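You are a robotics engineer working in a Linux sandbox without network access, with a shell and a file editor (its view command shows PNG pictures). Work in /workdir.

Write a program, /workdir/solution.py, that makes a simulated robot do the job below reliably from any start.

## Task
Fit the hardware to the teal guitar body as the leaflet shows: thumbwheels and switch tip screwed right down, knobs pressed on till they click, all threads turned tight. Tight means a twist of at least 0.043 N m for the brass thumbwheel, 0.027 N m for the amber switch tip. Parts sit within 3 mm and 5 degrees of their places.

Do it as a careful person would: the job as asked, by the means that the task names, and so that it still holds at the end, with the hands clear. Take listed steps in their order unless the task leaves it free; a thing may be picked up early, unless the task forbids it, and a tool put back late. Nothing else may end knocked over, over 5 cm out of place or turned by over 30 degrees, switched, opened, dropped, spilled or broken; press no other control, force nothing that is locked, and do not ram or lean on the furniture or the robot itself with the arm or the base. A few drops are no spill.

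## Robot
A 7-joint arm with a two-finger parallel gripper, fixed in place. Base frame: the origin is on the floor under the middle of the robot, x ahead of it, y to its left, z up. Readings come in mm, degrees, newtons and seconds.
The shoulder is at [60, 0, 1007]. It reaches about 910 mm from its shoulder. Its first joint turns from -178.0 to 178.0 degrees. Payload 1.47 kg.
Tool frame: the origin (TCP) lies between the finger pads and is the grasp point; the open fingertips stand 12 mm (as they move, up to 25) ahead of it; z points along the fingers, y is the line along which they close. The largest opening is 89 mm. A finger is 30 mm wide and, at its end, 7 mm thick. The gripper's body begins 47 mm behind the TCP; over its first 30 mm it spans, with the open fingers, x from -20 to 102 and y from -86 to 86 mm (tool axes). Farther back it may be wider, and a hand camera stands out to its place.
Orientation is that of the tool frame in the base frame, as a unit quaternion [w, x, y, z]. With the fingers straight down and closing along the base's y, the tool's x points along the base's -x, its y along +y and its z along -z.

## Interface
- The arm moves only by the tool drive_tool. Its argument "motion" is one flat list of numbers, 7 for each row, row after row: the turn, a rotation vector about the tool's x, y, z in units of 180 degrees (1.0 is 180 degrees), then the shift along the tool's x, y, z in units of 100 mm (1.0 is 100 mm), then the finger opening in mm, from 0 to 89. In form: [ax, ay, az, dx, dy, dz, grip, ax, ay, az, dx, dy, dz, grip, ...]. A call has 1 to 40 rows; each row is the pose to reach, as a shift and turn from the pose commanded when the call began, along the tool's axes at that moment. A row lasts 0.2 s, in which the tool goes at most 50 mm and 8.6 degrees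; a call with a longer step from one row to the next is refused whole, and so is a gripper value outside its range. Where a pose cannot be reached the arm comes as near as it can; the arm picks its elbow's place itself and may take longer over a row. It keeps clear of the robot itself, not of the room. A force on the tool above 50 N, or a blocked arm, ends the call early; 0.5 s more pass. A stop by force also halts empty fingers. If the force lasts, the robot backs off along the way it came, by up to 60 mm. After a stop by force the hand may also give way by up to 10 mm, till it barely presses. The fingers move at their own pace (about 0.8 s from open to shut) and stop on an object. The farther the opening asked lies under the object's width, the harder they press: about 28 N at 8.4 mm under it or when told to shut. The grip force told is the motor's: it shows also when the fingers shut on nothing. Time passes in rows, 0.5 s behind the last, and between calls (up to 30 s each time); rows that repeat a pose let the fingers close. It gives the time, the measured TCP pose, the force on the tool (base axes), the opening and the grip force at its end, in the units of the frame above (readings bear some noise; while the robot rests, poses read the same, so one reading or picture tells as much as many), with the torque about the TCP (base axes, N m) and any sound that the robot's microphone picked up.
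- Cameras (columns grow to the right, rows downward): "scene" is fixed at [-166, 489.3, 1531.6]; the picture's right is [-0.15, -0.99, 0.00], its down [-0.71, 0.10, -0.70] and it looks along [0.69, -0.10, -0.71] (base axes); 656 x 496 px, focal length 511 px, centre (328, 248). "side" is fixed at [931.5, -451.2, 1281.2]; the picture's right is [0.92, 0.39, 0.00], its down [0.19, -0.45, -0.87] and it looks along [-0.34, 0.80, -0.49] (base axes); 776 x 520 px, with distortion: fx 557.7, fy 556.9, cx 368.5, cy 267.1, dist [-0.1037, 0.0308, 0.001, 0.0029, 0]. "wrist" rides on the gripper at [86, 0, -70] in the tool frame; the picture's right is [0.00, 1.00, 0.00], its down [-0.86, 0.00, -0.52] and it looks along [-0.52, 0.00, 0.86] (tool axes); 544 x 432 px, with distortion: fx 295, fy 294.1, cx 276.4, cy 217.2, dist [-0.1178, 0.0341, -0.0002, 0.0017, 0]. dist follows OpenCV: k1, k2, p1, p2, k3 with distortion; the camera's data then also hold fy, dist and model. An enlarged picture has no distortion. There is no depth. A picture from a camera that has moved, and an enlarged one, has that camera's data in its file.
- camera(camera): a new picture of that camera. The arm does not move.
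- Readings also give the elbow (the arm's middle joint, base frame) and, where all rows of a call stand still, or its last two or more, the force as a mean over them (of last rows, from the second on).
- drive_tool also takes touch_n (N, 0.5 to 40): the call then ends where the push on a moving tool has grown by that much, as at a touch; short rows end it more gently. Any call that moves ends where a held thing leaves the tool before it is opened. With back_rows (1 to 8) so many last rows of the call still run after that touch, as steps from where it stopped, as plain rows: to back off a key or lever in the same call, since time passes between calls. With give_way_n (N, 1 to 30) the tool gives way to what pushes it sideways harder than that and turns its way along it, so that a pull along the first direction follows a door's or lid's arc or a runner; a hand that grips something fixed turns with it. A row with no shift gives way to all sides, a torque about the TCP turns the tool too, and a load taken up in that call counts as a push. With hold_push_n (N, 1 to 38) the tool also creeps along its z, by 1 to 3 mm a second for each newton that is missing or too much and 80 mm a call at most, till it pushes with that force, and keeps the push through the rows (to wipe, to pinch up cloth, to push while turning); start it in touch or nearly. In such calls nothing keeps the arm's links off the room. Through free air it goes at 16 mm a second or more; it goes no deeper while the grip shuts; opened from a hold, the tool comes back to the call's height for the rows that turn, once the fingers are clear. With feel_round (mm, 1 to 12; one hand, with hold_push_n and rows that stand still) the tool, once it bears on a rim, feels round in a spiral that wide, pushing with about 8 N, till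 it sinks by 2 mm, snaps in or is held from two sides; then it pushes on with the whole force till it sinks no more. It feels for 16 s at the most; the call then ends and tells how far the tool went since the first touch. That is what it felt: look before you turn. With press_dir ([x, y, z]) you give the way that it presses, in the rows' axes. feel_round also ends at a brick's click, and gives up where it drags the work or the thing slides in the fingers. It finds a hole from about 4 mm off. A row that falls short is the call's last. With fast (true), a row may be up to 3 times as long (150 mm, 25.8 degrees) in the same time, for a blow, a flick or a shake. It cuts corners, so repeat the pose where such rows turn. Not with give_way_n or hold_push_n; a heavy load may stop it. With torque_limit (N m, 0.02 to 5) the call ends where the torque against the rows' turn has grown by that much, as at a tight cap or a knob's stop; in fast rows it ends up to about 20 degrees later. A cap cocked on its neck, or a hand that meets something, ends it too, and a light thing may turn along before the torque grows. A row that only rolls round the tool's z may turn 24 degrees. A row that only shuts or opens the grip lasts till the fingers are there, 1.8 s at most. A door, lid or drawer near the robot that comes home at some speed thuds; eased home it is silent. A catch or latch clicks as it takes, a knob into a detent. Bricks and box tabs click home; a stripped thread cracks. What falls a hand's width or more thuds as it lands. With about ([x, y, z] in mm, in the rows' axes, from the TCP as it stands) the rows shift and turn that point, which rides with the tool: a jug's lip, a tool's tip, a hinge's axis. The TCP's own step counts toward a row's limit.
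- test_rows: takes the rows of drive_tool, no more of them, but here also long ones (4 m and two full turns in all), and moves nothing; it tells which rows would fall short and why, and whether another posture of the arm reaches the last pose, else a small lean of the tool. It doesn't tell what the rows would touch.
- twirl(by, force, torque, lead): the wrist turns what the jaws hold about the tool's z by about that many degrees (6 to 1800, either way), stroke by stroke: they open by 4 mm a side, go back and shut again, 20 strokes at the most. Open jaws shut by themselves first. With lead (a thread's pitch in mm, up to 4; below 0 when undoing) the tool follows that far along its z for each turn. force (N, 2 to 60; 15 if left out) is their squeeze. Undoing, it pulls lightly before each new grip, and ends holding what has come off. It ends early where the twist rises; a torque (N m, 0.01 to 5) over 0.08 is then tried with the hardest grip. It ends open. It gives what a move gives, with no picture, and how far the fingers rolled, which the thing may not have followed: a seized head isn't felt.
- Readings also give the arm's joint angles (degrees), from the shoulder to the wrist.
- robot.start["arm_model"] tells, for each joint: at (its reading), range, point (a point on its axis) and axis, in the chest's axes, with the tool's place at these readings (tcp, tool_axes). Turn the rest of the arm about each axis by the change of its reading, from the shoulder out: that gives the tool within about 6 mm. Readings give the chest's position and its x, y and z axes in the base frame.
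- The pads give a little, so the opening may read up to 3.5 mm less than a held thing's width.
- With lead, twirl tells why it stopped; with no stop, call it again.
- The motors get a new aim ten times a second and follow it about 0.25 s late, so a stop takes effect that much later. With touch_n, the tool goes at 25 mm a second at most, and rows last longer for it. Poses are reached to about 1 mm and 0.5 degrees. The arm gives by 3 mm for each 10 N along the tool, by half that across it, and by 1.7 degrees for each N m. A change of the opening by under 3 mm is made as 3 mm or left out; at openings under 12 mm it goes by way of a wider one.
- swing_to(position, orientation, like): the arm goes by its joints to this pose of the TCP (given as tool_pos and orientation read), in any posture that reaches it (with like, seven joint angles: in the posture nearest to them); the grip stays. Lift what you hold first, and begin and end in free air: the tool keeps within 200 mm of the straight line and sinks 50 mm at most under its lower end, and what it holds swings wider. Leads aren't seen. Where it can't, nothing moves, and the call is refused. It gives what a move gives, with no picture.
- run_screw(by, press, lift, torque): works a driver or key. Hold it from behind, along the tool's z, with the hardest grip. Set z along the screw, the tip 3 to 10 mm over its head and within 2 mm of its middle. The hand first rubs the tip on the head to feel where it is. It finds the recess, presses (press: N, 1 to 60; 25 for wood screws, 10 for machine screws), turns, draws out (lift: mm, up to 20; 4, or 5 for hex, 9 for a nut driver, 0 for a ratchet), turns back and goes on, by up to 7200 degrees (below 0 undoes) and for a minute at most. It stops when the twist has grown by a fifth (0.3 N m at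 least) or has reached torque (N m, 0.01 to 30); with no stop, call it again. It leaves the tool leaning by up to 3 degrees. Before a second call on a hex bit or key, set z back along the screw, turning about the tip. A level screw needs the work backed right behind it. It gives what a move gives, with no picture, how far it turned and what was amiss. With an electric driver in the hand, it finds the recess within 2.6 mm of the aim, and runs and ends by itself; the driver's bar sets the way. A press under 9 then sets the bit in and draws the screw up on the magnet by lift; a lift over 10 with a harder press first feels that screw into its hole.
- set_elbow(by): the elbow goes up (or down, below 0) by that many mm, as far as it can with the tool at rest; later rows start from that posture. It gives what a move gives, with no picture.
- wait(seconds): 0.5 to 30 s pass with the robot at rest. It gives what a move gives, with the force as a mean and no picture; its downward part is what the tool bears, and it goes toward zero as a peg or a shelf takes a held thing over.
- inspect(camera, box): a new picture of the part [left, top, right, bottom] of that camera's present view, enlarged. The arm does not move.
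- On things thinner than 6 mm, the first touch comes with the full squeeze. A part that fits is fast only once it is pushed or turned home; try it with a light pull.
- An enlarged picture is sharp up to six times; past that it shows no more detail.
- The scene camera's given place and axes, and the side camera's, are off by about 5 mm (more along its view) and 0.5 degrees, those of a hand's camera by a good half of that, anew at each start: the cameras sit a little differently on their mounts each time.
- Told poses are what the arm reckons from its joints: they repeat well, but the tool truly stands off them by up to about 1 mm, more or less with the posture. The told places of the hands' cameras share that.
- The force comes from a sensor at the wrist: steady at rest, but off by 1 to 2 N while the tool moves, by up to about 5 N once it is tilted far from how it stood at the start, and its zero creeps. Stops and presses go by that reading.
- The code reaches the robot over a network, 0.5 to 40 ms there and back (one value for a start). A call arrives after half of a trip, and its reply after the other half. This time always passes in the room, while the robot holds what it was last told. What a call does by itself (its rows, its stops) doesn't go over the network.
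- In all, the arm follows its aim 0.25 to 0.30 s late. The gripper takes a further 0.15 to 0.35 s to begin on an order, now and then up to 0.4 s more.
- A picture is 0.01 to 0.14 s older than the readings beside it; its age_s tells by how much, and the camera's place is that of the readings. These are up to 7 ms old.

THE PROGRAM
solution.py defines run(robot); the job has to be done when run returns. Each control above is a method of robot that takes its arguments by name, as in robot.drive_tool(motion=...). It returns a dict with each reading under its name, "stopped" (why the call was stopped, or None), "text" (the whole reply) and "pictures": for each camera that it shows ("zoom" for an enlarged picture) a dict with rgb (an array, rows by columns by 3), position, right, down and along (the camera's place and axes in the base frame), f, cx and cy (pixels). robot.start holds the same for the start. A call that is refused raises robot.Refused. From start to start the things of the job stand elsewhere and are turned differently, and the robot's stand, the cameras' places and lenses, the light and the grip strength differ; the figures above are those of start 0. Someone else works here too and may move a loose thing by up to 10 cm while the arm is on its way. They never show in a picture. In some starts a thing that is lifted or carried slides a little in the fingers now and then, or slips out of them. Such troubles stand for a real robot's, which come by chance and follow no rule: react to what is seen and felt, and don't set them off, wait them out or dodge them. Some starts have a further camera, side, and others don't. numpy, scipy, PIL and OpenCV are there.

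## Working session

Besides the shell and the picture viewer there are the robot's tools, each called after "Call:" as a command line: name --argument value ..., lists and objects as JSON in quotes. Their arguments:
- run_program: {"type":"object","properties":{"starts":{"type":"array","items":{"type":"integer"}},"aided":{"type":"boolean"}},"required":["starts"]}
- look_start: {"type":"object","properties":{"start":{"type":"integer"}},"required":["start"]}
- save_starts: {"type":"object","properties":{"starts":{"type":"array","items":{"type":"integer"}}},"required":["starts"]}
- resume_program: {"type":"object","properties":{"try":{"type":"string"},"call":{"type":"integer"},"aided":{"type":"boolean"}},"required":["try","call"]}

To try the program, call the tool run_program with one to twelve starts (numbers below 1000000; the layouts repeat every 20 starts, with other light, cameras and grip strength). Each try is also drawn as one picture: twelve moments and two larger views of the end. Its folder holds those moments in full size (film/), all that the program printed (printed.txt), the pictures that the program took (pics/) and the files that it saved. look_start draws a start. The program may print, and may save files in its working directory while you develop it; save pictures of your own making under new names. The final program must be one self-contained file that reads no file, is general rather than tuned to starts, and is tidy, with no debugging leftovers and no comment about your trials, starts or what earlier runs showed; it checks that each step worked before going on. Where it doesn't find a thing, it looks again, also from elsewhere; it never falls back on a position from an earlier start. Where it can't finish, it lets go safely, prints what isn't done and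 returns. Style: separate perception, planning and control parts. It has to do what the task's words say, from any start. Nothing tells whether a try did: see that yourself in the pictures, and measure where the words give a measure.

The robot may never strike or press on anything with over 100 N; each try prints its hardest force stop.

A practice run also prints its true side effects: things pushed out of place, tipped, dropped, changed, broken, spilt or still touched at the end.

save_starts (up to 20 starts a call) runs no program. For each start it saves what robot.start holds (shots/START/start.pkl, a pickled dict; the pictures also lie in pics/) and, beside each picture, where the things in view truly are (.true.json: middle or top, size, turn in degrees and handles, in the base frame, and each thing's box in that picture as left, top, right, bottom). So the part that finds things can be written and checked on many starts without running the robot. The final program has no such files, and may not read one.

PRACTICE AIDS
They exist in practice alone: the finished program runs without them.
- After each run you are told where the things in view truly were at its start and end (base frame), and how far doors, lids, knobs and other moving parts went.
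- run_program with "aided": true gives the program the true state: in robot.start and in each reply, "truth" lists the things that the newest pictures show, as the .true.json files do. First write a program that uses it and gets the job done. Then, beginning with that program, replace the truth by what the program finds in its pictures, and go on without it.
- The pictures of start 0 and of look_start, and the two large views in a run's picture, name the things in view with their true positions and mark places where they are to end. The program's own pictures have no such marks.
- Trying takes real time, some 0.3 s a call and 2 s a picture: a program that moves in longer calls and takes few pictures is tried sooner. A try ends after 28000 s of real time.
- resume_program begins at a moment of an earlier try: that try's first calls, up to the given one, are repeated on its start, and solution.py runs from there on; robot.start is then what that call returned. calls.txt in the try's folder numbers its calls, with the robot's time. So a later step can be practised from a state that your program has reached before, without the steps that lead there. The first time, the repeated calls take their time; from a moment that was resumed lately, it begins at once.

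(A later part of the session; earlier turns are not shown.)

Call:
run_program --starts '[114,115,116,117,118,119,120,121,122,123,124,125]'

```text
start 114: the program ran to its end; ended at 748 s after 416 calls; force stops 0; side effects: none; picture: runs/049_start114/film.png
truly, at the start (base frame, mm): teal guitar body middle [471.0, 252.0, 773.0], turned -44.0 degrees; black bridge pickup middle [746.0, 143.0, 758.0], turned 123.0 degrees; cream pickup ring middle [670.0, 43.0, 752.0], turned -60.0 degrees; gold neck pickup middle [827.0, 11.0, 761.0], turned 141.0 degrees; cream pickup ring middle [741.0, -60.0, 751.0], turned 49.0 degrees; six-saddle bridge middle [301.0, 528.0, 755.0], turned 45.0 degrees; black tailpiece middle [334.0, 560.0, 754.0], turned 45.0 degrees; white control plate middle [198.0, 424.0, 757.0], turned -45.0 degrees; brass thumbwheel middle [242.0, 525.0, 757.0], turned -45.0 degrees; black dome knob middle [197.0, 501.0, 757.0], turned -45.0 degrees; brass thumbwheel middle [298.0, 468.0, 757.0], turned -45.0 degrees; black dome knob middle [236.0, 462.0, 757.0], turned -45.0 degrees; amber switch tip middle [275.0, 424.0, 757.0], turned -45.0 degrees
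truly, at the end (base frame, mm): teal guitar body middle [471.0, 251.0, 773.0], turned -44.0 degrees; black bridge pickup middle [461.0, 261.0, 783.0], turned 136.0 degrees; cream pickup ring middle [521.0, 202.0, 786.0], turned -43.0 degrees; gold neck pickup middle [521.0, 202.0, 783.0], turned 136.0 degrees; cream pickup ring middle [460.0, 261.0, 786.0], turned 136.0 degrees; six-saddle bridge middle [424.0, 297.0, 798.0], turned -45.0 degrees; black tailpiece middle [388.0, 332.0, 791.0], turned -44.0 degrees; white control plate middle [330.0, 242.0, 784.0], turned 136.0 degrees; brass thumbwheel middle [449.0, 323.0, 789.0], turned -66.0 degrees; black dome knob middle [294.0, 276.0, 795.0], turned -74.0 degrees; brass thumbwheel middle [398.0, 270.0, 789.0], turned -68.0 degrees; black dome knob middle [330.0, 241.0, 795.0], turned -73.0 degrees; amber switch tip middle [366.0, 206.0, 799.0], turned -76.0 degrees; hardware board middle [261.0, 488.0, 750.0], turned -45.0 degrees; guitar hardware leaflet middle [760.0, 470.0, 873.0], turned -42.0 degrees; pickup board middle [742.0, 38.0, 744.0], turned -60.0 degrees
Trying again: the black pickup is no longer where it was.
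All the hardware is fitted.

start 115: the program ran to its end; ended at 776 s after 455 calls; force stops 0; side effects: none; picture: runs/049_start115/film.png
truly, at the start (base frame, mm): teal guitar body middle [417.0, 407.0, 773.0], turned -45.0 degrees; black bridge pickup middle [713.0, 215.0, 761.0], turned 33.0 degrees; cream pickup ring middle [603.0, 176.0, 752.0], turned 69.0 degrees; gold neck pickup middle [736.0, 150.0, 761.0], turned -58.0 degrees; cream pickup ring middle [673.0, 80.0, 752.0], turned -140.0 degrees; six-saddle bridge middle [230.0, 669.0, 755.0], turned 45.0 degrees; black tailpiece middle [263.0, 702.0, 754.0], turned 45.0 degrees; white control plate middle [127.0, 566.0, 757.0], turned -45.0 degrees; brass thumbwheel middle [171.0, 666.0, 757.0], turned -45.0 degrees; black dome knob middle [126.0, 643.0, 757.0], turned -45.0 degrees; brass thumbwheel middle [228.0, 610.0, 757.0], turned -45.0 degrees; black dome knob middle [165.0, 604.0, 757.0], turned -45.0 degrees; amber switch tip middle [204.0, 565.0, 757.0], turned -45.0 degrees; pickup board middle [664.0, 152.0, 744.0], turned -58.0 degrees
truly, at the end (base frame, mm): teal guitar body middle [418.0, 405.0, 773.0], turned -44.0 degrees; black bridge pickup middle [408.0, 416.0, 783.0], turned 136.0 degrees; cream pickup ring middle [407.0, 416.0, 786.0], turned 136.0 degrees; gold neck pickup middle [469.0, 356.0, 783.0], turned -44.0 degrees; cream pickup ring middle [469.0, 356.0, 786.0], turned -44.0 degrees; six-saddle bridge middle [370.0, 451.0, 798.0], turned -44.0 degrees; black tailpiece middle [335.0, 486.0, 791.0], turned -44.0 degrees; white control plate middle [277.0, 396.0, 784.0], turned -44.0 degrees; brass thumbwheel middle [396.0, 478.0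, 789.0], turned -50.0 degrees; black dome knob middle [241.0, 431.0, 795.0], turned -74.0 degrees; brass thumbwheel middle [344.0, 425.0, 789.0], turned -51.0 degrees; black dome knob middle [277.0, 396.0, 795.0], turned -59.0 degrees; amber switch tip middle [313.0, 361.0, 799.0], turned -25.0 degrees; hardware board middle [191.0, 629.0, 750.0], turned -45.0 degrees; guitar hardware leaflet middle [723.0, 622.0, 873.0], turned -40.0 degrees; pickup board middle [664.0, 152.0, 744.0], turned -58.0 degrees
Trying again: the switch tip is no longer where it was.
All the hardware is fitted.

start 116: the program ran to its end; ended at 741 s after 443 calls; force stops 0; side effects: none; picture: runs/049_start116/film.png
truly, at the start (base frame, mm): teal guitar body middle [466.0, 94.0, 773.0], turned -89.0 degrees; black bridge pickup middle [552.0, -188.0, 761.0], turned 51.0 degrees; cream pickup ring middle [420.0, -210.0, 752.0], turned -90.0 degrees; gold neck pickup middle [569.0, -288.0, 761.0], turned 144.0 degrees; cream pickup ring middle [469.0, -295.0, 752.0], turned -1.0 degrees; six-saddle bridge middle [543.0, 420.0, 755.0], turned 4.0 degrees; black tailpiece middle [588.0, 423.0, 754.0], turned 4.0 degrees; white control plate middle [397.0, 410.0, 757.0], turned -86.0 degrees; brass thumbwheel middle [496.0, 457.0, 757.0], turned -86.0 degrees; black dome knob middle [448.0, 483.0, 757.0], turned -19.0 degrees; brass thumbwheel middle [501.0, 377.0, 757.0], turned -86.0 degrees; black dome knob middle [450.0, 396.0, 757.0], turned -73.0 degrees; amber switch tip middle [455.0, 359.0, 757.0], turned -86.0 degrees; hardware board middle [487.0, 416.0, 750.0], turned -86.0 degrees
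truly, at the end (base frame, mm): teal guitar body middle [466.0, 93.0, 773.0], turned -89.0 degrees; black bridge pickup middle [466.0, 108.0, 783.0], turned 91.0 degrees; cream pickup ring middle [467.0, 23.0, 786.0], turned -90.0 degrees; gold neck pickup middle [467.0, 23.0, 783.0], turned 91.0 degrees; cream pickup ring middle [466.0, 108.0, 786.0], turned 91.0 degrees; six-saddle bridge middle [465.0, 159.0, 798.0], turned -89.0 degrees; black tailpiece middle [464.0, 210.0, 791.0], turned -89.0 degrees; white control plate middle [359.0, 186.0, 784.0], turned -89.0 degrees; brass thumbwheel middle [502.0, 160.0, 789.0], turned -115.0 degrees; black dome knob middle [358.0, 236.0, 795.0], turned -33.0 degrees; brass thumbwheel middle [428.0, 159.0, 789.0], turned -100.0 degrees; black dome knob middle [359.0, 186.0, 795.0], turned -86.0 degrees; amber switch tip middle [360.0, 136.0, 799.0], turned -100.0 degrees; guitar hardware leaflet middle [789.0, 61.0, 873.0], turned -79.0 degrees; hardware board middle [487.0, 416.0, 750.0], turned -86.0 degrees; pickup board middle [480.0, -250.0, 744.0], turned -90.0 degrees
All the hardware is fitted.

start 117: the program ran to its end; ended at 972 s after 534 calls; force stops 0; side effects: none; picture: runs/049_start117/film.png
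truly, at the start (base frame, mm): teal guitar body middle [413.0, 243.0, 773.0], turned -46.0 degrees; black bridge pickup middle [646.0, 60.0, 761.0], turned -58.0 degrees; cream pickup ring middle [553.0, -16.0, 752.0], turned 148.0 degrees; gold neck pickup middle [723.0, 20.0, 761.0], turned 44.0 degrees; cream pickup ring middle [658.0, -46.0, 752.0], turned -45.0 degrees; six-saddle bridge middle [230.0, 528.0, 755.0], turned 45.0 degrees; black tailpiece middle [313.0, 499.0, 754.0], turned 144.0 degrees; white control plate middle [127.0, 424.0, 757.0], turned -45.0 degrees; brass thumbwheel middle [171.0, 525.0, 757.0], turned -45.0 degrees; black dome knob middle [101.0, 534.0, 750.0], turned -131.0 degrees; brass thumbwheel middle [228.0, 468.0, 757.0], turned -45.0 degrees; black dome knob middle [165.0, 462.0, 757.0], turned -45.0 degrees; amber switch tip middle [204.0, 424.0, 757.0], turned -45.0 degrees; pickup board middle [672.0, 24.0, 744.0], turned -45.0 degrees
truly, at the end (base frame, mm): teal guitar body middle [412.0, 242.0, 773.0], turned -46.0 degrees; black bridge pickup middle [402.0, 251.0, 783.0], turned -46.0 degrees; cream pickup ring middle [403.0, 251.0, 786.0], turned 134.0 degrees; gold neck pickup middle [462.0, 191.0, 783.0], turned 134.0 degrees; cream pickup ring middle [462.0, 190.0, 786.0], turned -47.0 degrees; six-saddle bridge middle [367.0, 289.0, 798.0], turned -46.0 degrees; black tailpiece middle [332.0, 324.0, 791.0], turned 134.0 degrees; white control plate middle [271.0, 236.0, 784.0], turned -46.0 degrees; brass thumbwheel middle [393.0, 315.0, 789.0], turned -68.0 degrees; black dome knob middle [237.0, 272.0, 795.0], turned -177.0 degrees; brass thumbwheel middle [340.0, 263.0, 789.0], turned -67.0 degrees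; black dome knob middle [272.0, 236.0, 795.0], turned -75.0 degrees; amber switch tip middle [306.0, 200.0, 799.0], turned -75.0 degrees; guitar hardware leaflet middle [675.0, 439.0, 873.0], turned -41.0 degrees; hardware board middle [190.0, 488.0, 750.0], turned -45.0 degrees; pickup board middle [672.0, 24.0, 744.0], turned -45.0 degrees
Trying again: the part slipped out of the fingers.
All the hardware is fitted.

start 118: the program ran to its end; ended at 829 s after 476 calls; force stops 0; side effects: none; picture: runs/049_start118/film.png
truly, at the start (base frame, mm): teal guitar body middle [428.0, 329.0, 773.0], turned -45.0 degrees; black bridge pickup middle [672.0, 163.0, 761.0], turned -45.0 degrees; cream pickup ring middle [529.0, 52.0, 750.0], turned -33.0 degrees; gold neck pickup middle [774.0, 134.0, 761.0], turned -149.0 degrees; cream pickup ring middle [705.0, 50.0, 752.0], turned 45.0 degrees; six-saddle bridge middle [255.0, 562.0, 755.0], turned -120.0 degrees; black tailpiece middle [184.0, 670.0, 754.0], turned -165.0 degrees; white control plate middle [120.0, 487.0, 757.0], turned -44.0 degrees; brass thumbwheel middle [163.0, 588.0, 757.0], turned -44.0 degrees; black dome knob middle [85.0, 588.0, 750.0], turned 44.0 degrees; brass thumbwheel middle [220.0, 532.0, 757.0], turned -44.0 degrees; black dome knob middle [157.0, 525.0, 757.0], turned -44.0 degrees; amber switch tip middle [197.0, 487.0, 757.0], turned -44.0 degrees
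truly, at the end (base frame, mm): teal guitar body middle [427.0, 328.0, 773.0], turned -45.0 degrees; black bridge pickup middle [417.0, 337.0, 783.0], turned -45.0 degrees; cream pickup ring middle [417.0, 338.0, 786.0], turned -45.0 degrees; gold neck pickup middle [477.0, 277.0, 783.0], turned -45.0 degrees; cream pickup ring middle [477.0, 278.0, 786.0], turned 135.0 degrees; six-saddle bridge middle [381.0, 375.0, 798.0], turned 136.0 degrees; black tailpiece middle [345.0, 410.0, 791.0], turned 135.0 degrees; white control plate middle [287.0, 320.0, 784.0], turned -44.0 degrees; brass thumbwheel middle [407.0, 401.0, 789.0], turned -66.0 degrees; black dome knob middle [251.0, 355.0, 795.0], turned 112.0 degrees; brass thumbwheel middle [354.0, 348.0, 789.0], turned -67.0 degrees; black dome knob middle [287.0, 320.0, 795.0], turned -57.0 degrees; amber switch tip middle [322.0, 284.0, 799.0], turned -73.0 degrees; hardware board middle [183.0, 551.0, 750.0], turned -45.0 degrees; guitar hardware leaflet middle [671.0, 567.0, 873.0], turned -57.0 degrees; pickup board middle [658.0, 92.0, 744.0], turned -45.0 degrees
All the hardware is fitted.

start 119: the program ran to its end; ended at 875 s after 518 calls; force stops 0; side effects: none; picture: runs/049_start119/film.png
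truly, at the start (base frame, mm): teal guitar body middle [375.0, 282.0, 773.0], turned -46.0 degrees; black bridge pickup middle [633.0, 130.0, 761.0], turned -42.0 degrees; cream pickup ring middle [552.0, 41.0, 752.0], turned -42.0 degrees; gold neck pickup middle [701.0, 98.0, 761.0], turned 102.0 degrees; cream pickup ring middle [612.0, -13.0, 752.0], turned -42.0 degrees; six-saddle bridge middle [184.0, 563.0, 755.0], turned 47.0 degrees; black tailpiece middle [215.0, 596.0, 754.0], turned 47.0 degrees; white control plate middle [83.0, 457.0, 757.0], turned -43.0 degrees; brass thumbwheel middle [124.0, 558.0, 757.0], turned -43.0 degrees; black dome knob middle [80.0, 534.0, 757.0], turned -43.0 degrees; brass thumbwheel middle [182.0, 503.0, 757.0], turned -43.0 degrees; black dome knob middle [120.0, 496.0, 757.0], turned -43.0 degrees; amber switch tip middle [183.0, 447.0, 754.0], turned 47.0 degrees; hardware board middle [145.0, 522.0, 750.0], turned -43.0 degrees
truly, at the end (base frame, mm): teal guitar body middle [375.0, 281.0, 773.0], turned -46.0 degrees; black bridge pickup middle [365.0, 291.0, 783.0], turned -46.0 degrees; cream pickup ring middle [365.0, 291.0, 786.0], turned -46.0 degrees; gold neck pickup middle [424.0, 230.0, 783.0], turned 134.0 degrees; cream pickup ring middle [423.0, 229.0, 786.0], turned -46.0 degrees; six-saddle bridge middle [329.0, 328.0, 798.0], turned -46.0 degrees; black tailpiece middle [294.0, 365.0, 791.0], turned -46.0 degrees; white control plate middle [234.0, 276.0, 784.0], turned -46.0 degrees; brass thumbwheel middle [302.0, 303.0, 789.0], turned -89.0 degrees; black dome knob middle [199.0, 311.0, 795.0], turned -73.0 degrees; brass thumbwheel middle [355.0, 354.0, 789.0], turned -66.0 degrees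; black dome knob middle [234.0, 276.0, 795.0], turned -65.0 degrees; amber switch tip middle [269.0, 240.0, 799.0], turned 71.0 degrees; hardware board middle [145.0, 522.0, 750.0], turned -43.0 degrees; guitar hardware leaflet middle [656.0, 510.0, 873.0], turned -48.0 degrees; pickup board middle [622.0, 59.0, 744.0], turned -42.0 degrees
Trying again: the part slipped out of the fingers.
Trying again: the fingers did not close on the part as they should.
All the hardware is fitted.

start 120: the program ran to its end; ended at 765 s after 452 calls; force stops 0; side effects: none; picture: runs/049_start120/film.png
truly, at the start (base frame, mm): teal guitar body middle [515.0, 356.0, 773.0], turned -46.0 degrees; black bridge pickup middle [733.0, 184.0, 761.0], turned 58.0 degrees; cream pickup ring middle [680.0, 101.0, 752.0], turned 85.0 degrees; gold neck pickup middle [876.0, 144.0, 761.0], turned -145.0 degrees; cream pickup ring middle [804.0, 65.0, 752.0], turned -177.0 degrees; six-saddle bridge middle [323.0, 621.0, 755.0], turned 48.0 degrees; black tailpiece middle [354.0, 655.0, 754.0], turned 48.0 degrees; white control plate middle [225.0, 513.0, 757.0], turned -42.0 degrees; brass thumbwheel middle [264.0, 615.0, 757.0], turned -42.0 degrees; black dome knob middle [221.0, 590.0, 757.0], turned -42.0 degrees; brass thumbwheel middle [323.0, 562.0, 757.0], turned -42.0 degrees; black dome knob middle [262.0, 553.0, 757.0], turned -42.0 degrees; amber switch tip middle [302.0, 516.0, 757.0], turned -42.0 degrees; hardware board middle [286.0, 580.0, 750.0], turned -42.0 degrees
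truly, at the end (base frame, mm): teal guitar body middle [515.0, 355.0, 773.0], turned -46.0 degrees; black bridge pickup middle [506.0, 365.0, 783.0], turned 134.0 degrees; cream pickup ring middle [506.0, 366.0, 786.0], turned 134.0 degrees; gold neck pickup middle [563.0, 304.0, 783.0], turned -46.0 degrees; cream pickup ring middle [563.0, 304.0, 786.0], turned 134.0 degrees; six-saddle bridge middle [469.0, 403.0, 798.0], turned -45.0 degrees; black tailpiece middle [434.0, 438.0, 791.0], turned -46.0 degrees; white control plate middle [374.0, 350.0, 784.0], turned -46.0 degrees; brass thumbwheel middle [495.0, 428.0, 789.0], turned -68.0 degrees; black dome knob middle [339.0, 385.0, 795.0], turned -58.0 degrees; brass thumbwheel middle [442.0, 377.0, 789.0], turned -61.0 degrees; black dome knob middle [374.0, 349.0, 795.0], turned -73.0 degrees; amber switch tip middle [409.0, 313.0, 799.0], turned -58.0 degrees; hardware board middle [285.0, 579.0, 750.0], turned -42.0 degrees; guitar hardware leaflet middle [797.0, 605.0, 873.0], turned -42.0 degrees
All the hardware is fitted.

start 121: the program ran to its end; ended at 808 s after 464 calls; force stops 0; side effects: none; picture: runs/049_start121/film.png
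truly, at the start (base frame, mm): teal guitar body middle [433.0, -12.0, 773.0], turned -88.0 degrees; black bridge pickup middle [514.0, -278.0, 761.0], turned -70.0 degrees; cream pickup ring middle [341.0, -308.0, 752.0], turned -81.0 degrees; gold neck pickup middle [535.0, -355.0, 761.0], turned -115.0 degrees; cream pickup ring middle [324.0, -400.0, 752.0], turned -170.0 degrees; six-saddle bridge middle [481.0, 310.0, 755.0], turned -5.0 degrees; black tailpiece middle [527.0, 306.0, 754.0], turned -5.0 degrees; white control plate middle [336.0, 323.0, 757.0], turned -95.0 degrees; brass thumbwheel middle [441.0, 354.0, 757.0], turned -95.0 degrees; black dome knob middle [395.0, 355.0, 757.0], turned -118.0 degrees; brass thumbwheel middle [434.0, 274.0, 757.0], turned -95.0 degrees; black dome knob middle [389.0, 318.0, 757.0], turned -95.0 degrees; amber switch tip middle [394.0, 245.0, 754.0], turned -85.0 degrees; hardware board middle [425.0, 315.0, 750.0], turned -95.0 degrees
truly, at the end (base frame, mm): teal guitar body middle [432.0, -13.0, 773.0], turned -88.0 degrees; black bridge pickup middle [431.0, 1.0, 783.0], turned -88.0 degrees; cream pickup ring middle [434.0, -83.0, 786.0], turned -88.0 degrees; gold neck pickup middle [434.0, -83.0, 783.0], turned -88.0 degrees; cream pickup ring middle [431.0, 0.0, 786.0], turned -88.0 degrees; six-saddle bridge middle [430.0, 53.0, 798.0], turned -88.0 degrees; black tailpiece middle [428.0, 103.0, 791.0], turned -88.0 degrees; white control plate middle [324.0, 78.0, 784.0], turned -88.0 degrees; brass thumbwheel middle [466.0, 54.0, 789.0], turned -154.0 degrees; black dome knob middle [322.0, 128.0, 795.0], turned -131.0 degrees; brass thumbwheel middle [392.0, 52.0, 789.0], turned -108.0 degrees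; black dome knob middle [324.0, 78.0, 795.0], turned -126.0 degrees; amber switch tip middle [325.0, 28.0, 799.0], turned 28.0 degrees; guitar hardware leaflet middle [754.0, -34.0, 873.0], turned -79.0 degrees; hardware board middle [425.0, 315.0, 750.0], turned -95.0 degrees; pickup board middle [435.0, -353.0, 744.0], turned -87.0 degrees
All the hardware is fitted.

start 122: the program ran to its end; ended at 890 s after 524 calls; force stops 0; side effects: none; picture: runs/049_start122/film.png
truly, at the start (base frame, mm): teal guitar body middle [343.0, 389.0, 773.0], turned -42.0 degrees; black bridge pickup middle [557.0, 230.0, 761.0], turned -51.0 degrees; cream pickup ring middle [506.0, 144.0, 752.0], turned -42.0 degrees; gold neck pickup middle [716.0, 179.0, 758.0], turned -32.0 degrees; cream pickup ring middle [602.0, 112.0, 752.0], turned 35.0 degrees; six-saddle bridge middle [160.0, 669.0, 755.0], turned 45.0 degrees; black tailpiece middle [192.0, 701.0, 754.0], turned 45.0 degrees; white control plate middle [56.0, 566.0, 757.0], turned -45.0 degrees; brass thumbwheel middle [100.0, 666.0, 757.0], turned -45.0 degrees; black dome knob middle [56.0, 643.0, 757.0], turned -45.0 degrees; brass thumbwheel middle [157.0, 610.0, 757.0], turned -45.0 degrees; black dome knob middle [95.0, 604.0, 757.0], turned -45.0 degrees; amber switch tip middle [142.0, 557.0, 754.0], turned 94.0 degrees; hardware board middle [120.0, 629.0, 750.0], turned -45.0 degrees
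truly, at the end (base frame, mm): teal guitar body middle [341.0, 379.0, 773.0], turned -41.0 degrees; black bridge pickup middle [330.0, 388.0, 783.0], turned -41.0 degrees; cream pickup ring middle [394.0, 332.0, 786.0], turned -41.0 degrees; gold neck pickup middle [394.0, 332.0, 783.0], turned -41.0 degrees; cream pickup ring middle [330.0, 388.0, 786.0], turned 139.0 degrees; six-saddle bridge middle [291.0, 421.0, 798.0], turned -41.0 degrees; black tailpiece middle [254.0, 456.0, 791.0], turned -41.0 degrees; white control plate middle [200.0, 363.0, 784.0], turned -42.0 degrees; brass thumbwheel middle [316.0, 450.0, 789.0], turned -71.0 degrees; black dome knob middle [163.0, 396.0, 795.0], turned -57.0 degrees; brass thumbwheel middle [267.0, 395.0, 789.0], turned -49.0 degrees; black dome knob middle [201.0, 362.0, 795.0], turned -71.0 degrees; amber switch tip middle [238.0, 329.0, 799.0], turned 21.0 degrees; hardware board middle [120.0, 629.0, 750.0], turned -45.0 degrees; pickup board middle [576.0, 162.0, 744.0], turned -42.0 degrees; guitar hardware leaflet middle [639.0, 648.0, 873.0], turned -41.0 degrees
All the hardware is fitted.

start 123: the program ran to its end; ended at 738 s after 437 calls; force stops 0; side effects: none; picture: runs/049_start123/film.png
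truly, at the start (base frame, mm): teal guitar body middle [428.0, 258.0, 773.0], turned -45.0 degrees; black bridge pickup middle [696.0, 140.0, 761.0], turned -86.0 degrees; cream pickup ring middle [556.0, 5.0, 752.0], turned 105.0 degrees; gold neck pickup middle [783.0, 52.0, 761.0], turned -17.0 degrees; cream pickup ring middle [624.0, -109.0, 751.0], turned 154.0 degrees; six-saddle bridge middle [217.0, 519.0, 755.0], turned 43.0 degrees; black tailpiece middle [237.0, 573.0, 754.0], turned 70.0 degrees; white control plate middle [111.0, 419.0, 757.0], turned -47.0 degrees; brass thumbwheel middle [158.0, 518.0, 757.0], turned -47.0 degrees; black dome knob middle [112.0, 496.0, 757.0], turned -47.0 degrees; brass thumbwheel middle [213.0, 459.0, 757.0], turned -47.0 degrees; black dome knob middle [160.0, 439.0, 757.0], turned 71.0 degrees; amber switch tip middle [188.0, 416.0, 757.0], turned -47.0 degrees; hardware board middle [176.0, 480.0, 750.0], turned -47.0 degrees
truly, at the end (base frame, mm): teal guitar body middle [427.0, 257.0, 773.0], turned -45.0 degrees; black bridge pickup middle [417.0, 267.0, 783.0], turned -45.0 degrees; cream pickup ring middle [479.0, 207.0, 786.0], turned 135.0 degrees; gold neck pickup middle [479.0, 207.0, 783.0], turned -45.0 degrees; cream pickup ring middle [417.0, 267.0, 786.0], turned 135.0 degrees; six-saddle bridge middle [381.0, 304.0, 798.0], turned -45.0 degrees; black tailpiece middle [345.0, 339.0, 791.0], turned -45.0 degrees; white control plate middle [286.0, 250.0, 784.0], turned -45.0 degrees; brass thumbwheel middle [354.0, 277.0, 789.0], turned -86.0 degrees; black dome knob middle [287.0, 249.0, 795.0], turned -90.0 degrees; brass thumbwheel middle [407.0, 330.0, 789.0], turned -75.0 degrees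; black dome knob middle [251.0, 284.0, 795.0], turned 56.0 degrees; amber switch tip middle [322.0, 214.0, 799.0], turned -109.0 degrees; guitar hardware leaflet middle [693.0, 463.0, 873.0], turned -54.0 degrees; hardware board middle [176.0, 480.0, 750.0], turned -47.0 degrees; pickup board middle [658.0, 21.0, 744.0], turned -45.0 degrees
All the hardware is fitted.

start 124: the program ran to its end; ended at 1187 s after 633 calls; force stops 1, the hardest at 50 N; side effects: none; picture: runs/049_start124/film.png
truly, at the start (base frame, mm): teal guitar body middle [421.0, -123.0, 773.0], turned -88.0 degrees; black bridge pickup middle [490.0, -410.0, 761.0], turned -90.0 degrees; cream pickup ring middle [370.0, -410.0, 752.0], turned -90.0 degrees; gold neck pickup middle [536.0, -487.0, 761.0], turned 63.0 degrees; cream pickup ring middle [311.0, -531.0, 750.0], turned -47.0 degrees; six-saddle bridge middle [478.0, 219.0, 755.0], turned 3.0 degrees; black tailpiece middle [524.0, 222.0, 754.0], turned 3.0 degrees; white control plate middle [332.0, 212.0, 757.0], turned -87.0 degrees; brass thumbwheel middle [432.0, 257.0, 757.0], turned -87.0 degrees; black dome knob middle [383.0, 269.0, 757.0], turned -87.0 degrees; brass thumbwheel middle [436.0, 177.0, 757.0], turned -87.0 degrees; black dome knob middle [386.0, 215.0, 757.0], turned -87.0 degrees; amber switch tip middle [389.0, 160.0, 757.0], turned -87.0 degrees; hardware board middle [422.0, 216.0, 750.0], turned -87.0 degrees
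truly, at the end (base frame, mm): teal guitar body middle [420.0, -123.0, 773.0], turned -88.0 degrees; black bridge pickup middle [420.0, -109.0, 783.0], turned -88.0 degrees; cream pickup ring middle [423.0, -194.0, 786.0], turned -88.0 degrees; gold neck pickup middle [423.0, -194.0, 783.0], turned 92.0 degrees; cream pickup ring middle [420.0, -109.0, 786.0], turned 92.0 degrees; six-saddle bridge middle [418.0, -58.0, 798.0], turned -88.0 degrees; black tailpiece middle [416.0, -7.0, 791.0], turned -88.0 degrees; white control plate middle [313.0, -33.0, 784.0], turned 92.0 degrees; brass thumbwheel middle [381.0, -58.0, 789.0], turned -124.0 degrees; black dome knob middle [311.0, 17.0, 795.0], turned -129.0 degrees; brass thumbwheel middle [455.0, -56.0, 789.0], turned -127.0 degrees; black dome knob middle [312.0, -33.0, 795.0], turned -130.0 degrees; amber switch tip middle [314.0, -83.0, 799.0], turned -123.0 degrees; hardware board middle [423.0, 217.0, 750.0], turned -87.0 degrees; guitar hardware leaflet middle [794.0, -158.0, 873.0], turned -84.0 degrees; pickup board middle [430.0, -450.0, 744.0], turned -90.0 degrees
Trying again: the part slipped out of the fingers.
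Trying again: the fingers did not close on the part as they should.
Trying again: the part slipped out of the fingers.
Trying again: the fingers did not close on the part as they should.
Trying again: the part slipped out of the fingers.
Trying again: the fingers did not close on the part as they should.
Trying again: the fingers did not close on the part as they should.
Trying again: the fingers did not close on the part as they should.
Trying again: the fingers did not close on the part as they should.
Trying again: the part slipped out of the fingers.
Trying again: the fingers did not close on the part as they should.
Trying again: the fingers did not close on the part as they should.
All the hardware is fitted.

start 125: the program ran to its end; ended at 838 s after 484 calls; force stops 0; side effects: none; picture: runs/049_start125/film.png
truly, at the start (base frame, mm): teal guitar body middle [463.0, 223.0, 773.0], turned -45.0 degrees; black bridge pickup middle [759.0, 64.0, 761.0], turned -139.0 degrees; cream pickup ring middle [576.0, -39.0, 752.0], turned -27.0 degrees; gold neck pickup middle [820.0, 11.0, 761.0], turned -32.0 degrees; cream pickup ring middle [736.0, -51.0, 752.0], turned -22.0 degrees; six-saddle bridge middle [253.0, 487.0, 755.0], turned 50.0 degrees; black tailpiece middle [282.0, 522.0, 754.0], turned 50.0 degrees; white control plate middle [159.0, 375.0, 757.0], turned -40.0 degrees; brass thumbwheel middle [194.0, 479.0, 757.0], turned -40.0 degrees; black dome knob middle [151.0, 452.0, 757.0], turned -40.0 degrees; brass thumbwheel middle [255.0, 428.0, 757.0], turned -40.0 degrees; black dome knob middle [194.0, 417.0, 757.0], turned -40.0 degrees; amber switch tip middle [237.0, 371.0, 754.0], turned -124.0 degrees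; hardware board middle [217.0, 444.0, 750.0], turned -40.0 degrees
truly, at the end (base frame, mm): teal guitar body middle [462.0, 221.0, 773.0], turned -45.0 degrees; black bridge pickup middle [453.0, 231.0, 783.0], turned -45.0 degrees; cream pickup ring middle [453.0, 231.0, 786.0], turned -45.0 degrees; gold neck pickup middle [513.0, 171.0, 783.0], turned -45.0 degrees; cream pickup ring middle [512.0, 171.0, 786.0], turned -45.0 degrees; six-saddle bridge middle [416.0, 268.0, 798.0], turned -44.0 degrees; black tailpiece middle [380.0, 303.0, 791.0], turned -45.0 degrees; white control plate middle [322.0, 213.0, 784.0], turned 135.0 degrees; brass thumbwheel middle [442.0, 294.0, 789.0], turned -69.0 degrees; black dome knob middle [322.0, 213.0, 795.0], turned -70.0 degrees; brass thumbwheel middle [389.0, 241.0, 789.0], turned -87.0 degrees; black dome knob middle [286.0, 248.0, 795.0], turned -70.0 degrees; amber switch tip middle [357.0, 177.0, 799.0], turned 19.0 degrees; hardware board middle [217.0, 444.0, 750.0], turned -40.0 degrees; guitar hardware leaflet middle [746.0, 456.0, 873.0], turned -58.0 degrees; pickup board middle [693.0, -14.0, 744.0], turned -45.0 degrees
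Trying again: the part slipped out of the fingers.
All the hardware is fitted.
```

```bash
cd /workdir; ls runs/049_start124 runs/049_start124/film; cat runs/049_start124/printed.txt; awk '{print $1,$2,$4}' runs/049_start124/calls.txt | awk 'NR>1{d=$2-p; if(d>12) print $0, d} {p=$2}' | head -60
```

```text
runs/049_start124:
calls.txt
film
film.png
pics
printed.txt
solution.py

runs/049_start124/film:
00_0s.png
01_59s.png
02_93s.png
03_134s.png
04_192s.png
05_269s.png
06_415s.png
07_584s.png
08_761s.png
09_912s.png
10_1069s.png
11_1187s.png
Trying again: the part slipped out of the fingers.
Trying again: the fingers did not close on the part as they should.
Trying again: the part slipped out of the fingers.
Trying again: the fingers did not close on the part as they should.
Trying again: the part slipped out of the fingers.
Trying again: the fingers did not close on the part as they should.
Trying again: the fingers did not close on the part as they should.
Trying again: the fingers did not close on the part as they should.
Trying again: the fingers did not close on the part as they should.
Trying again: the part slipped out of the fingers.
Trying again: the fingers did not close on the part as they should.
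Trying again: the fingers did not close on the part as they should.
All the hardware is fitted.
19 54.3 drive_tool 32
257 490.5 drive_tool 26.9
260 508.1 drive_tool 16.8
262 524.2 drive_tool 16.1
270 555.0 drive_tool 18.4
273 568.9 drive_tool 13.5
275 581.0 drive_tool 12.1
427 863.8 drive_tool 22.8
```

View /workdir/runs/049_start124/film.png

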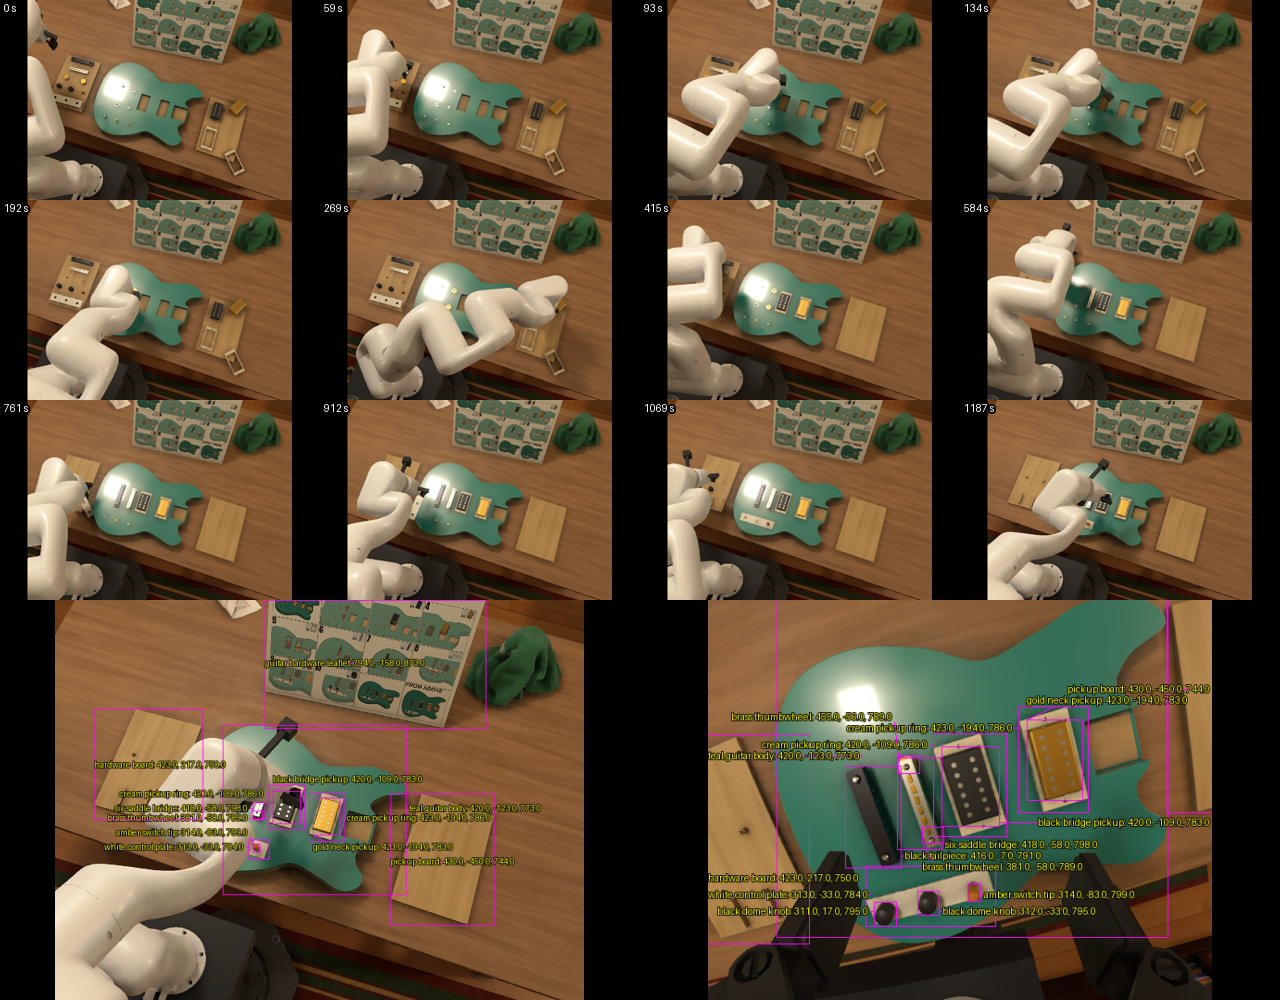

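```bash
cd /workdir && cat dev/zs.py; awk '$4=="inspect"{printf "%s:%s ",$1,$2}' runs/049_start124/calls.txt; echo; ls runs/049_start124/pics/*.png | wc -l;  ls runs/049_start124/pics/*.png | xargs -n1 basename | tr '\n' ' '
```

```text
import sys,glob,os,cv2,numpy as np
# usage: zs.py RUN from to [cols] [w]  contact sheet of the zoom pictures by call number
R=glob.glob(f'/workdir/runs/{sys.argv[1]}*')[0]; a,b=int(sys.argv[2]),int(sys.argv[3]); n=int(sys.argv[4]) if len(sys.argv)>4 else 5; w=int(sys.argv[5]) if len(sys.argv)>5 else 320
calls=[int(l.split()[0]) for l in open(R+'/calls.txt') if l.strip().endswith('inspect')]
fs=sorted(glob.glob(R+'/pics/*_zoom.png'),key=lambda f:int(os.path.basename(f).split('_')[0])); calls=calls[-len(fs):]
ims=[]
for c,f in zip(calls,fs):
    if a<=c<=b:
        im=cv2.resize(cv2.imread(f),(w,w*432//544),interpolation=cv2.INTER_AREA); cv2.putText(im,str(c),(4,18),0,0.6,(0,255,255),2); ims.append(im)
while len(ims)%n: ims.append(ims[0]*0)
cv2.imwrite('/workdir/view/a.png',np.vstack([np.hstack(ims[k:k+n]) for k in range(0,len(ims),n)]))
5:5.7 7:8.3 8:8.3 9:8.4 10:8.4 12:12.4 14:14.2 16:20.5 18:22.3 20:54.3 21:54.4 23:57.9 30:70.7 31:70.8 41:84.2 70:151.5 72:157.9 73:157.9 75:160.8 82:173.8 83:173.9 93:187.2 122:255.0 124:259.4 125:259.6 127:263.3 134:276.8 135:276.9 147:292.6 149:297.0 150:297.3 152:300.3 159:313.6 160:313.7 171:328.6 173:332.8 174:332.9 176:337.0 183:352.2 184:352.3 196:368.2 198:372.0 199:372.2 201:375.7 208:388.1 209:388.2 218:400.3 220:404.9 221:405.3 223:409.4 230:423.7 231:423.8 241:437.0 243:441.3 244:441.4 246:445.7 256:463.6 258:490.6 259:491.3 261:508.1 269:536.6 271:555.0 272:555.4 274:568.9 289:610.1 290:610.3 292:616.4 310:650.4 311:651.0 313:653.6 320:668.7 321:668.8 330:681.0 332:684.7 333:684.8 335:688.6 345:706.8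 348:712.2 349:712.3 351:715.4 359:729.5 361:732.3 362:732.8 364:736.7 374:754.6 376:757.4 377:757.6 379:761.2 387:776.5 389:779.7 390:779.9 392:782.4 400:798.3 402:801.3 403:801.5 405:805.3 413:820.7 415:823.5 416:823.6 418:826.8 426:841.0 428:863.8 429:863.9 431:867.1 441:885.5 443:891.1 444:891.2 446:893.9 454:908.4 456:911.9 457:912.0 459:914.7 467:929.5 469:933.6 470:933.7 472:937.4 479:951.1 480:951.2 486:960.5 488:966.2 489:966.4 491:969.2 498:981.9 499:982.0 507:992.3 539:1064.9 541:1069.3 542:1069.4 544:1072.4 551:1084.8 552:1084.9 564:1100.1 582:1123.2 584:1126.8 585:1126.9 587:1129.6 594:1142.2 595:1142.3 603:1153.3 625:1181.2 627:1183.8 628:1184.2 629:1184.5 630:1184.9 631:1185.3 632:1185.7 
150
000_scene.png 000_side.png 000_wrist.png 001_scene.png 006_zoom.png 008_zoom.png 009_zoom.png 010_zoom.png 011_zoom.png 014_zoom.png 016_zoom.png 019_zoom.png 021_zoom.png 024_zoom.png 025_zoom.png 027_zoom.png 037_zoom.png 038_zoom.png 050_zoom.png 089_zoom.png 091_zoom.png 092_zoom.png 095_zoom.png 103_zoom.png 104_zoom.png 115_zoom.png 150_zoom.png 152_zoom.png 153_zoom.png 155_zoom.png 163_zoom.png 164_zoom.png 177_zoom.png 179_zoom.png 180_zoom.png 183_zoom.png 190_zoom.png 191_zoom.png 203_zoom.png 205_zoom.png 207_zoom.png 209_zoom.png 217_zoom.png 218_zoom.png 230_zoom.png 233_zoom.png 234_zoom.png 236_zoom.png 243_zoom.png 244_zoom.png 254_zoom.png 256_zoom.png 257_zoom.png 259_zoom.png 267_zoom.png 268_zoom.png 279_zoom.png 281_zoom.png 282_zoom.png 284_zoom.png 295_zoom.png 298_zoom.png 299_zoom.png 301_zoom.png 310_zoom.png 313_zoom.png 314_zoom.png 316_zoom.png 332_zoom.png 333_zoom.png 336_zoom.png 355_zoom.png 356_zoom.png 358_zoom.png 365_zoom.png 366_zoom.png 375_zoom.png 378_zoom.png 379_zoom.png 381_zoom.png 391_zoom.png 394_zoom.png 395_zoom.png 397_zoom.png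 406_zoom.png 408_zoom.png 409_zoom.png 411_zoom.png 421_zoom.png 423_zoom.png 424_zoom.png 427_zoom.png 435_zoom.png 437_zoom.png 438_zoom.png 440_zoom.png 448_zoom.png 451_zoom.png 452_zoom.png 454_zoom.png 462_zoom.png 464_zoom.png 465_zoom.png 467_zoom.png 475_zoom.png 478_zoom.png 479_zoom.png 481_zoom.png 491_zoom.png 493_zoom.png 494_zoom.png 496_zoom.png 504_zoom.png 507_zoom.png 508_zoom.png 510_zoom.png 518_zoom.png 520_zoom.png 521_zoom.png 523_zoom.png 530_zoom.png 531_zoom.png 538_zoom.png 540_zoom.png 541_zoom.png 543_zoom.png 550_zoom.png 551_zoom.png 559_zoom.png 592_zoom.png 595_zoom.png 596_zoom.png 598_zoom.png 605_zoom.png 606_zoom.png 618_zoom.png 636_zoom.png 639_zoom.png 640_zoom.png 642_zoom.png 649_zoom.png 650_zoom.png 658_zoom.png 680_zoom.png 682_zoom.png 683_zoom.png 684_zoom.png 685_zoom.png 686_zoom.png 687_zoom.png 
```

```bash
cd /workdir && python3 dev/zs.py 049_start124 330 490 7 230
```

```text
(no output)
```

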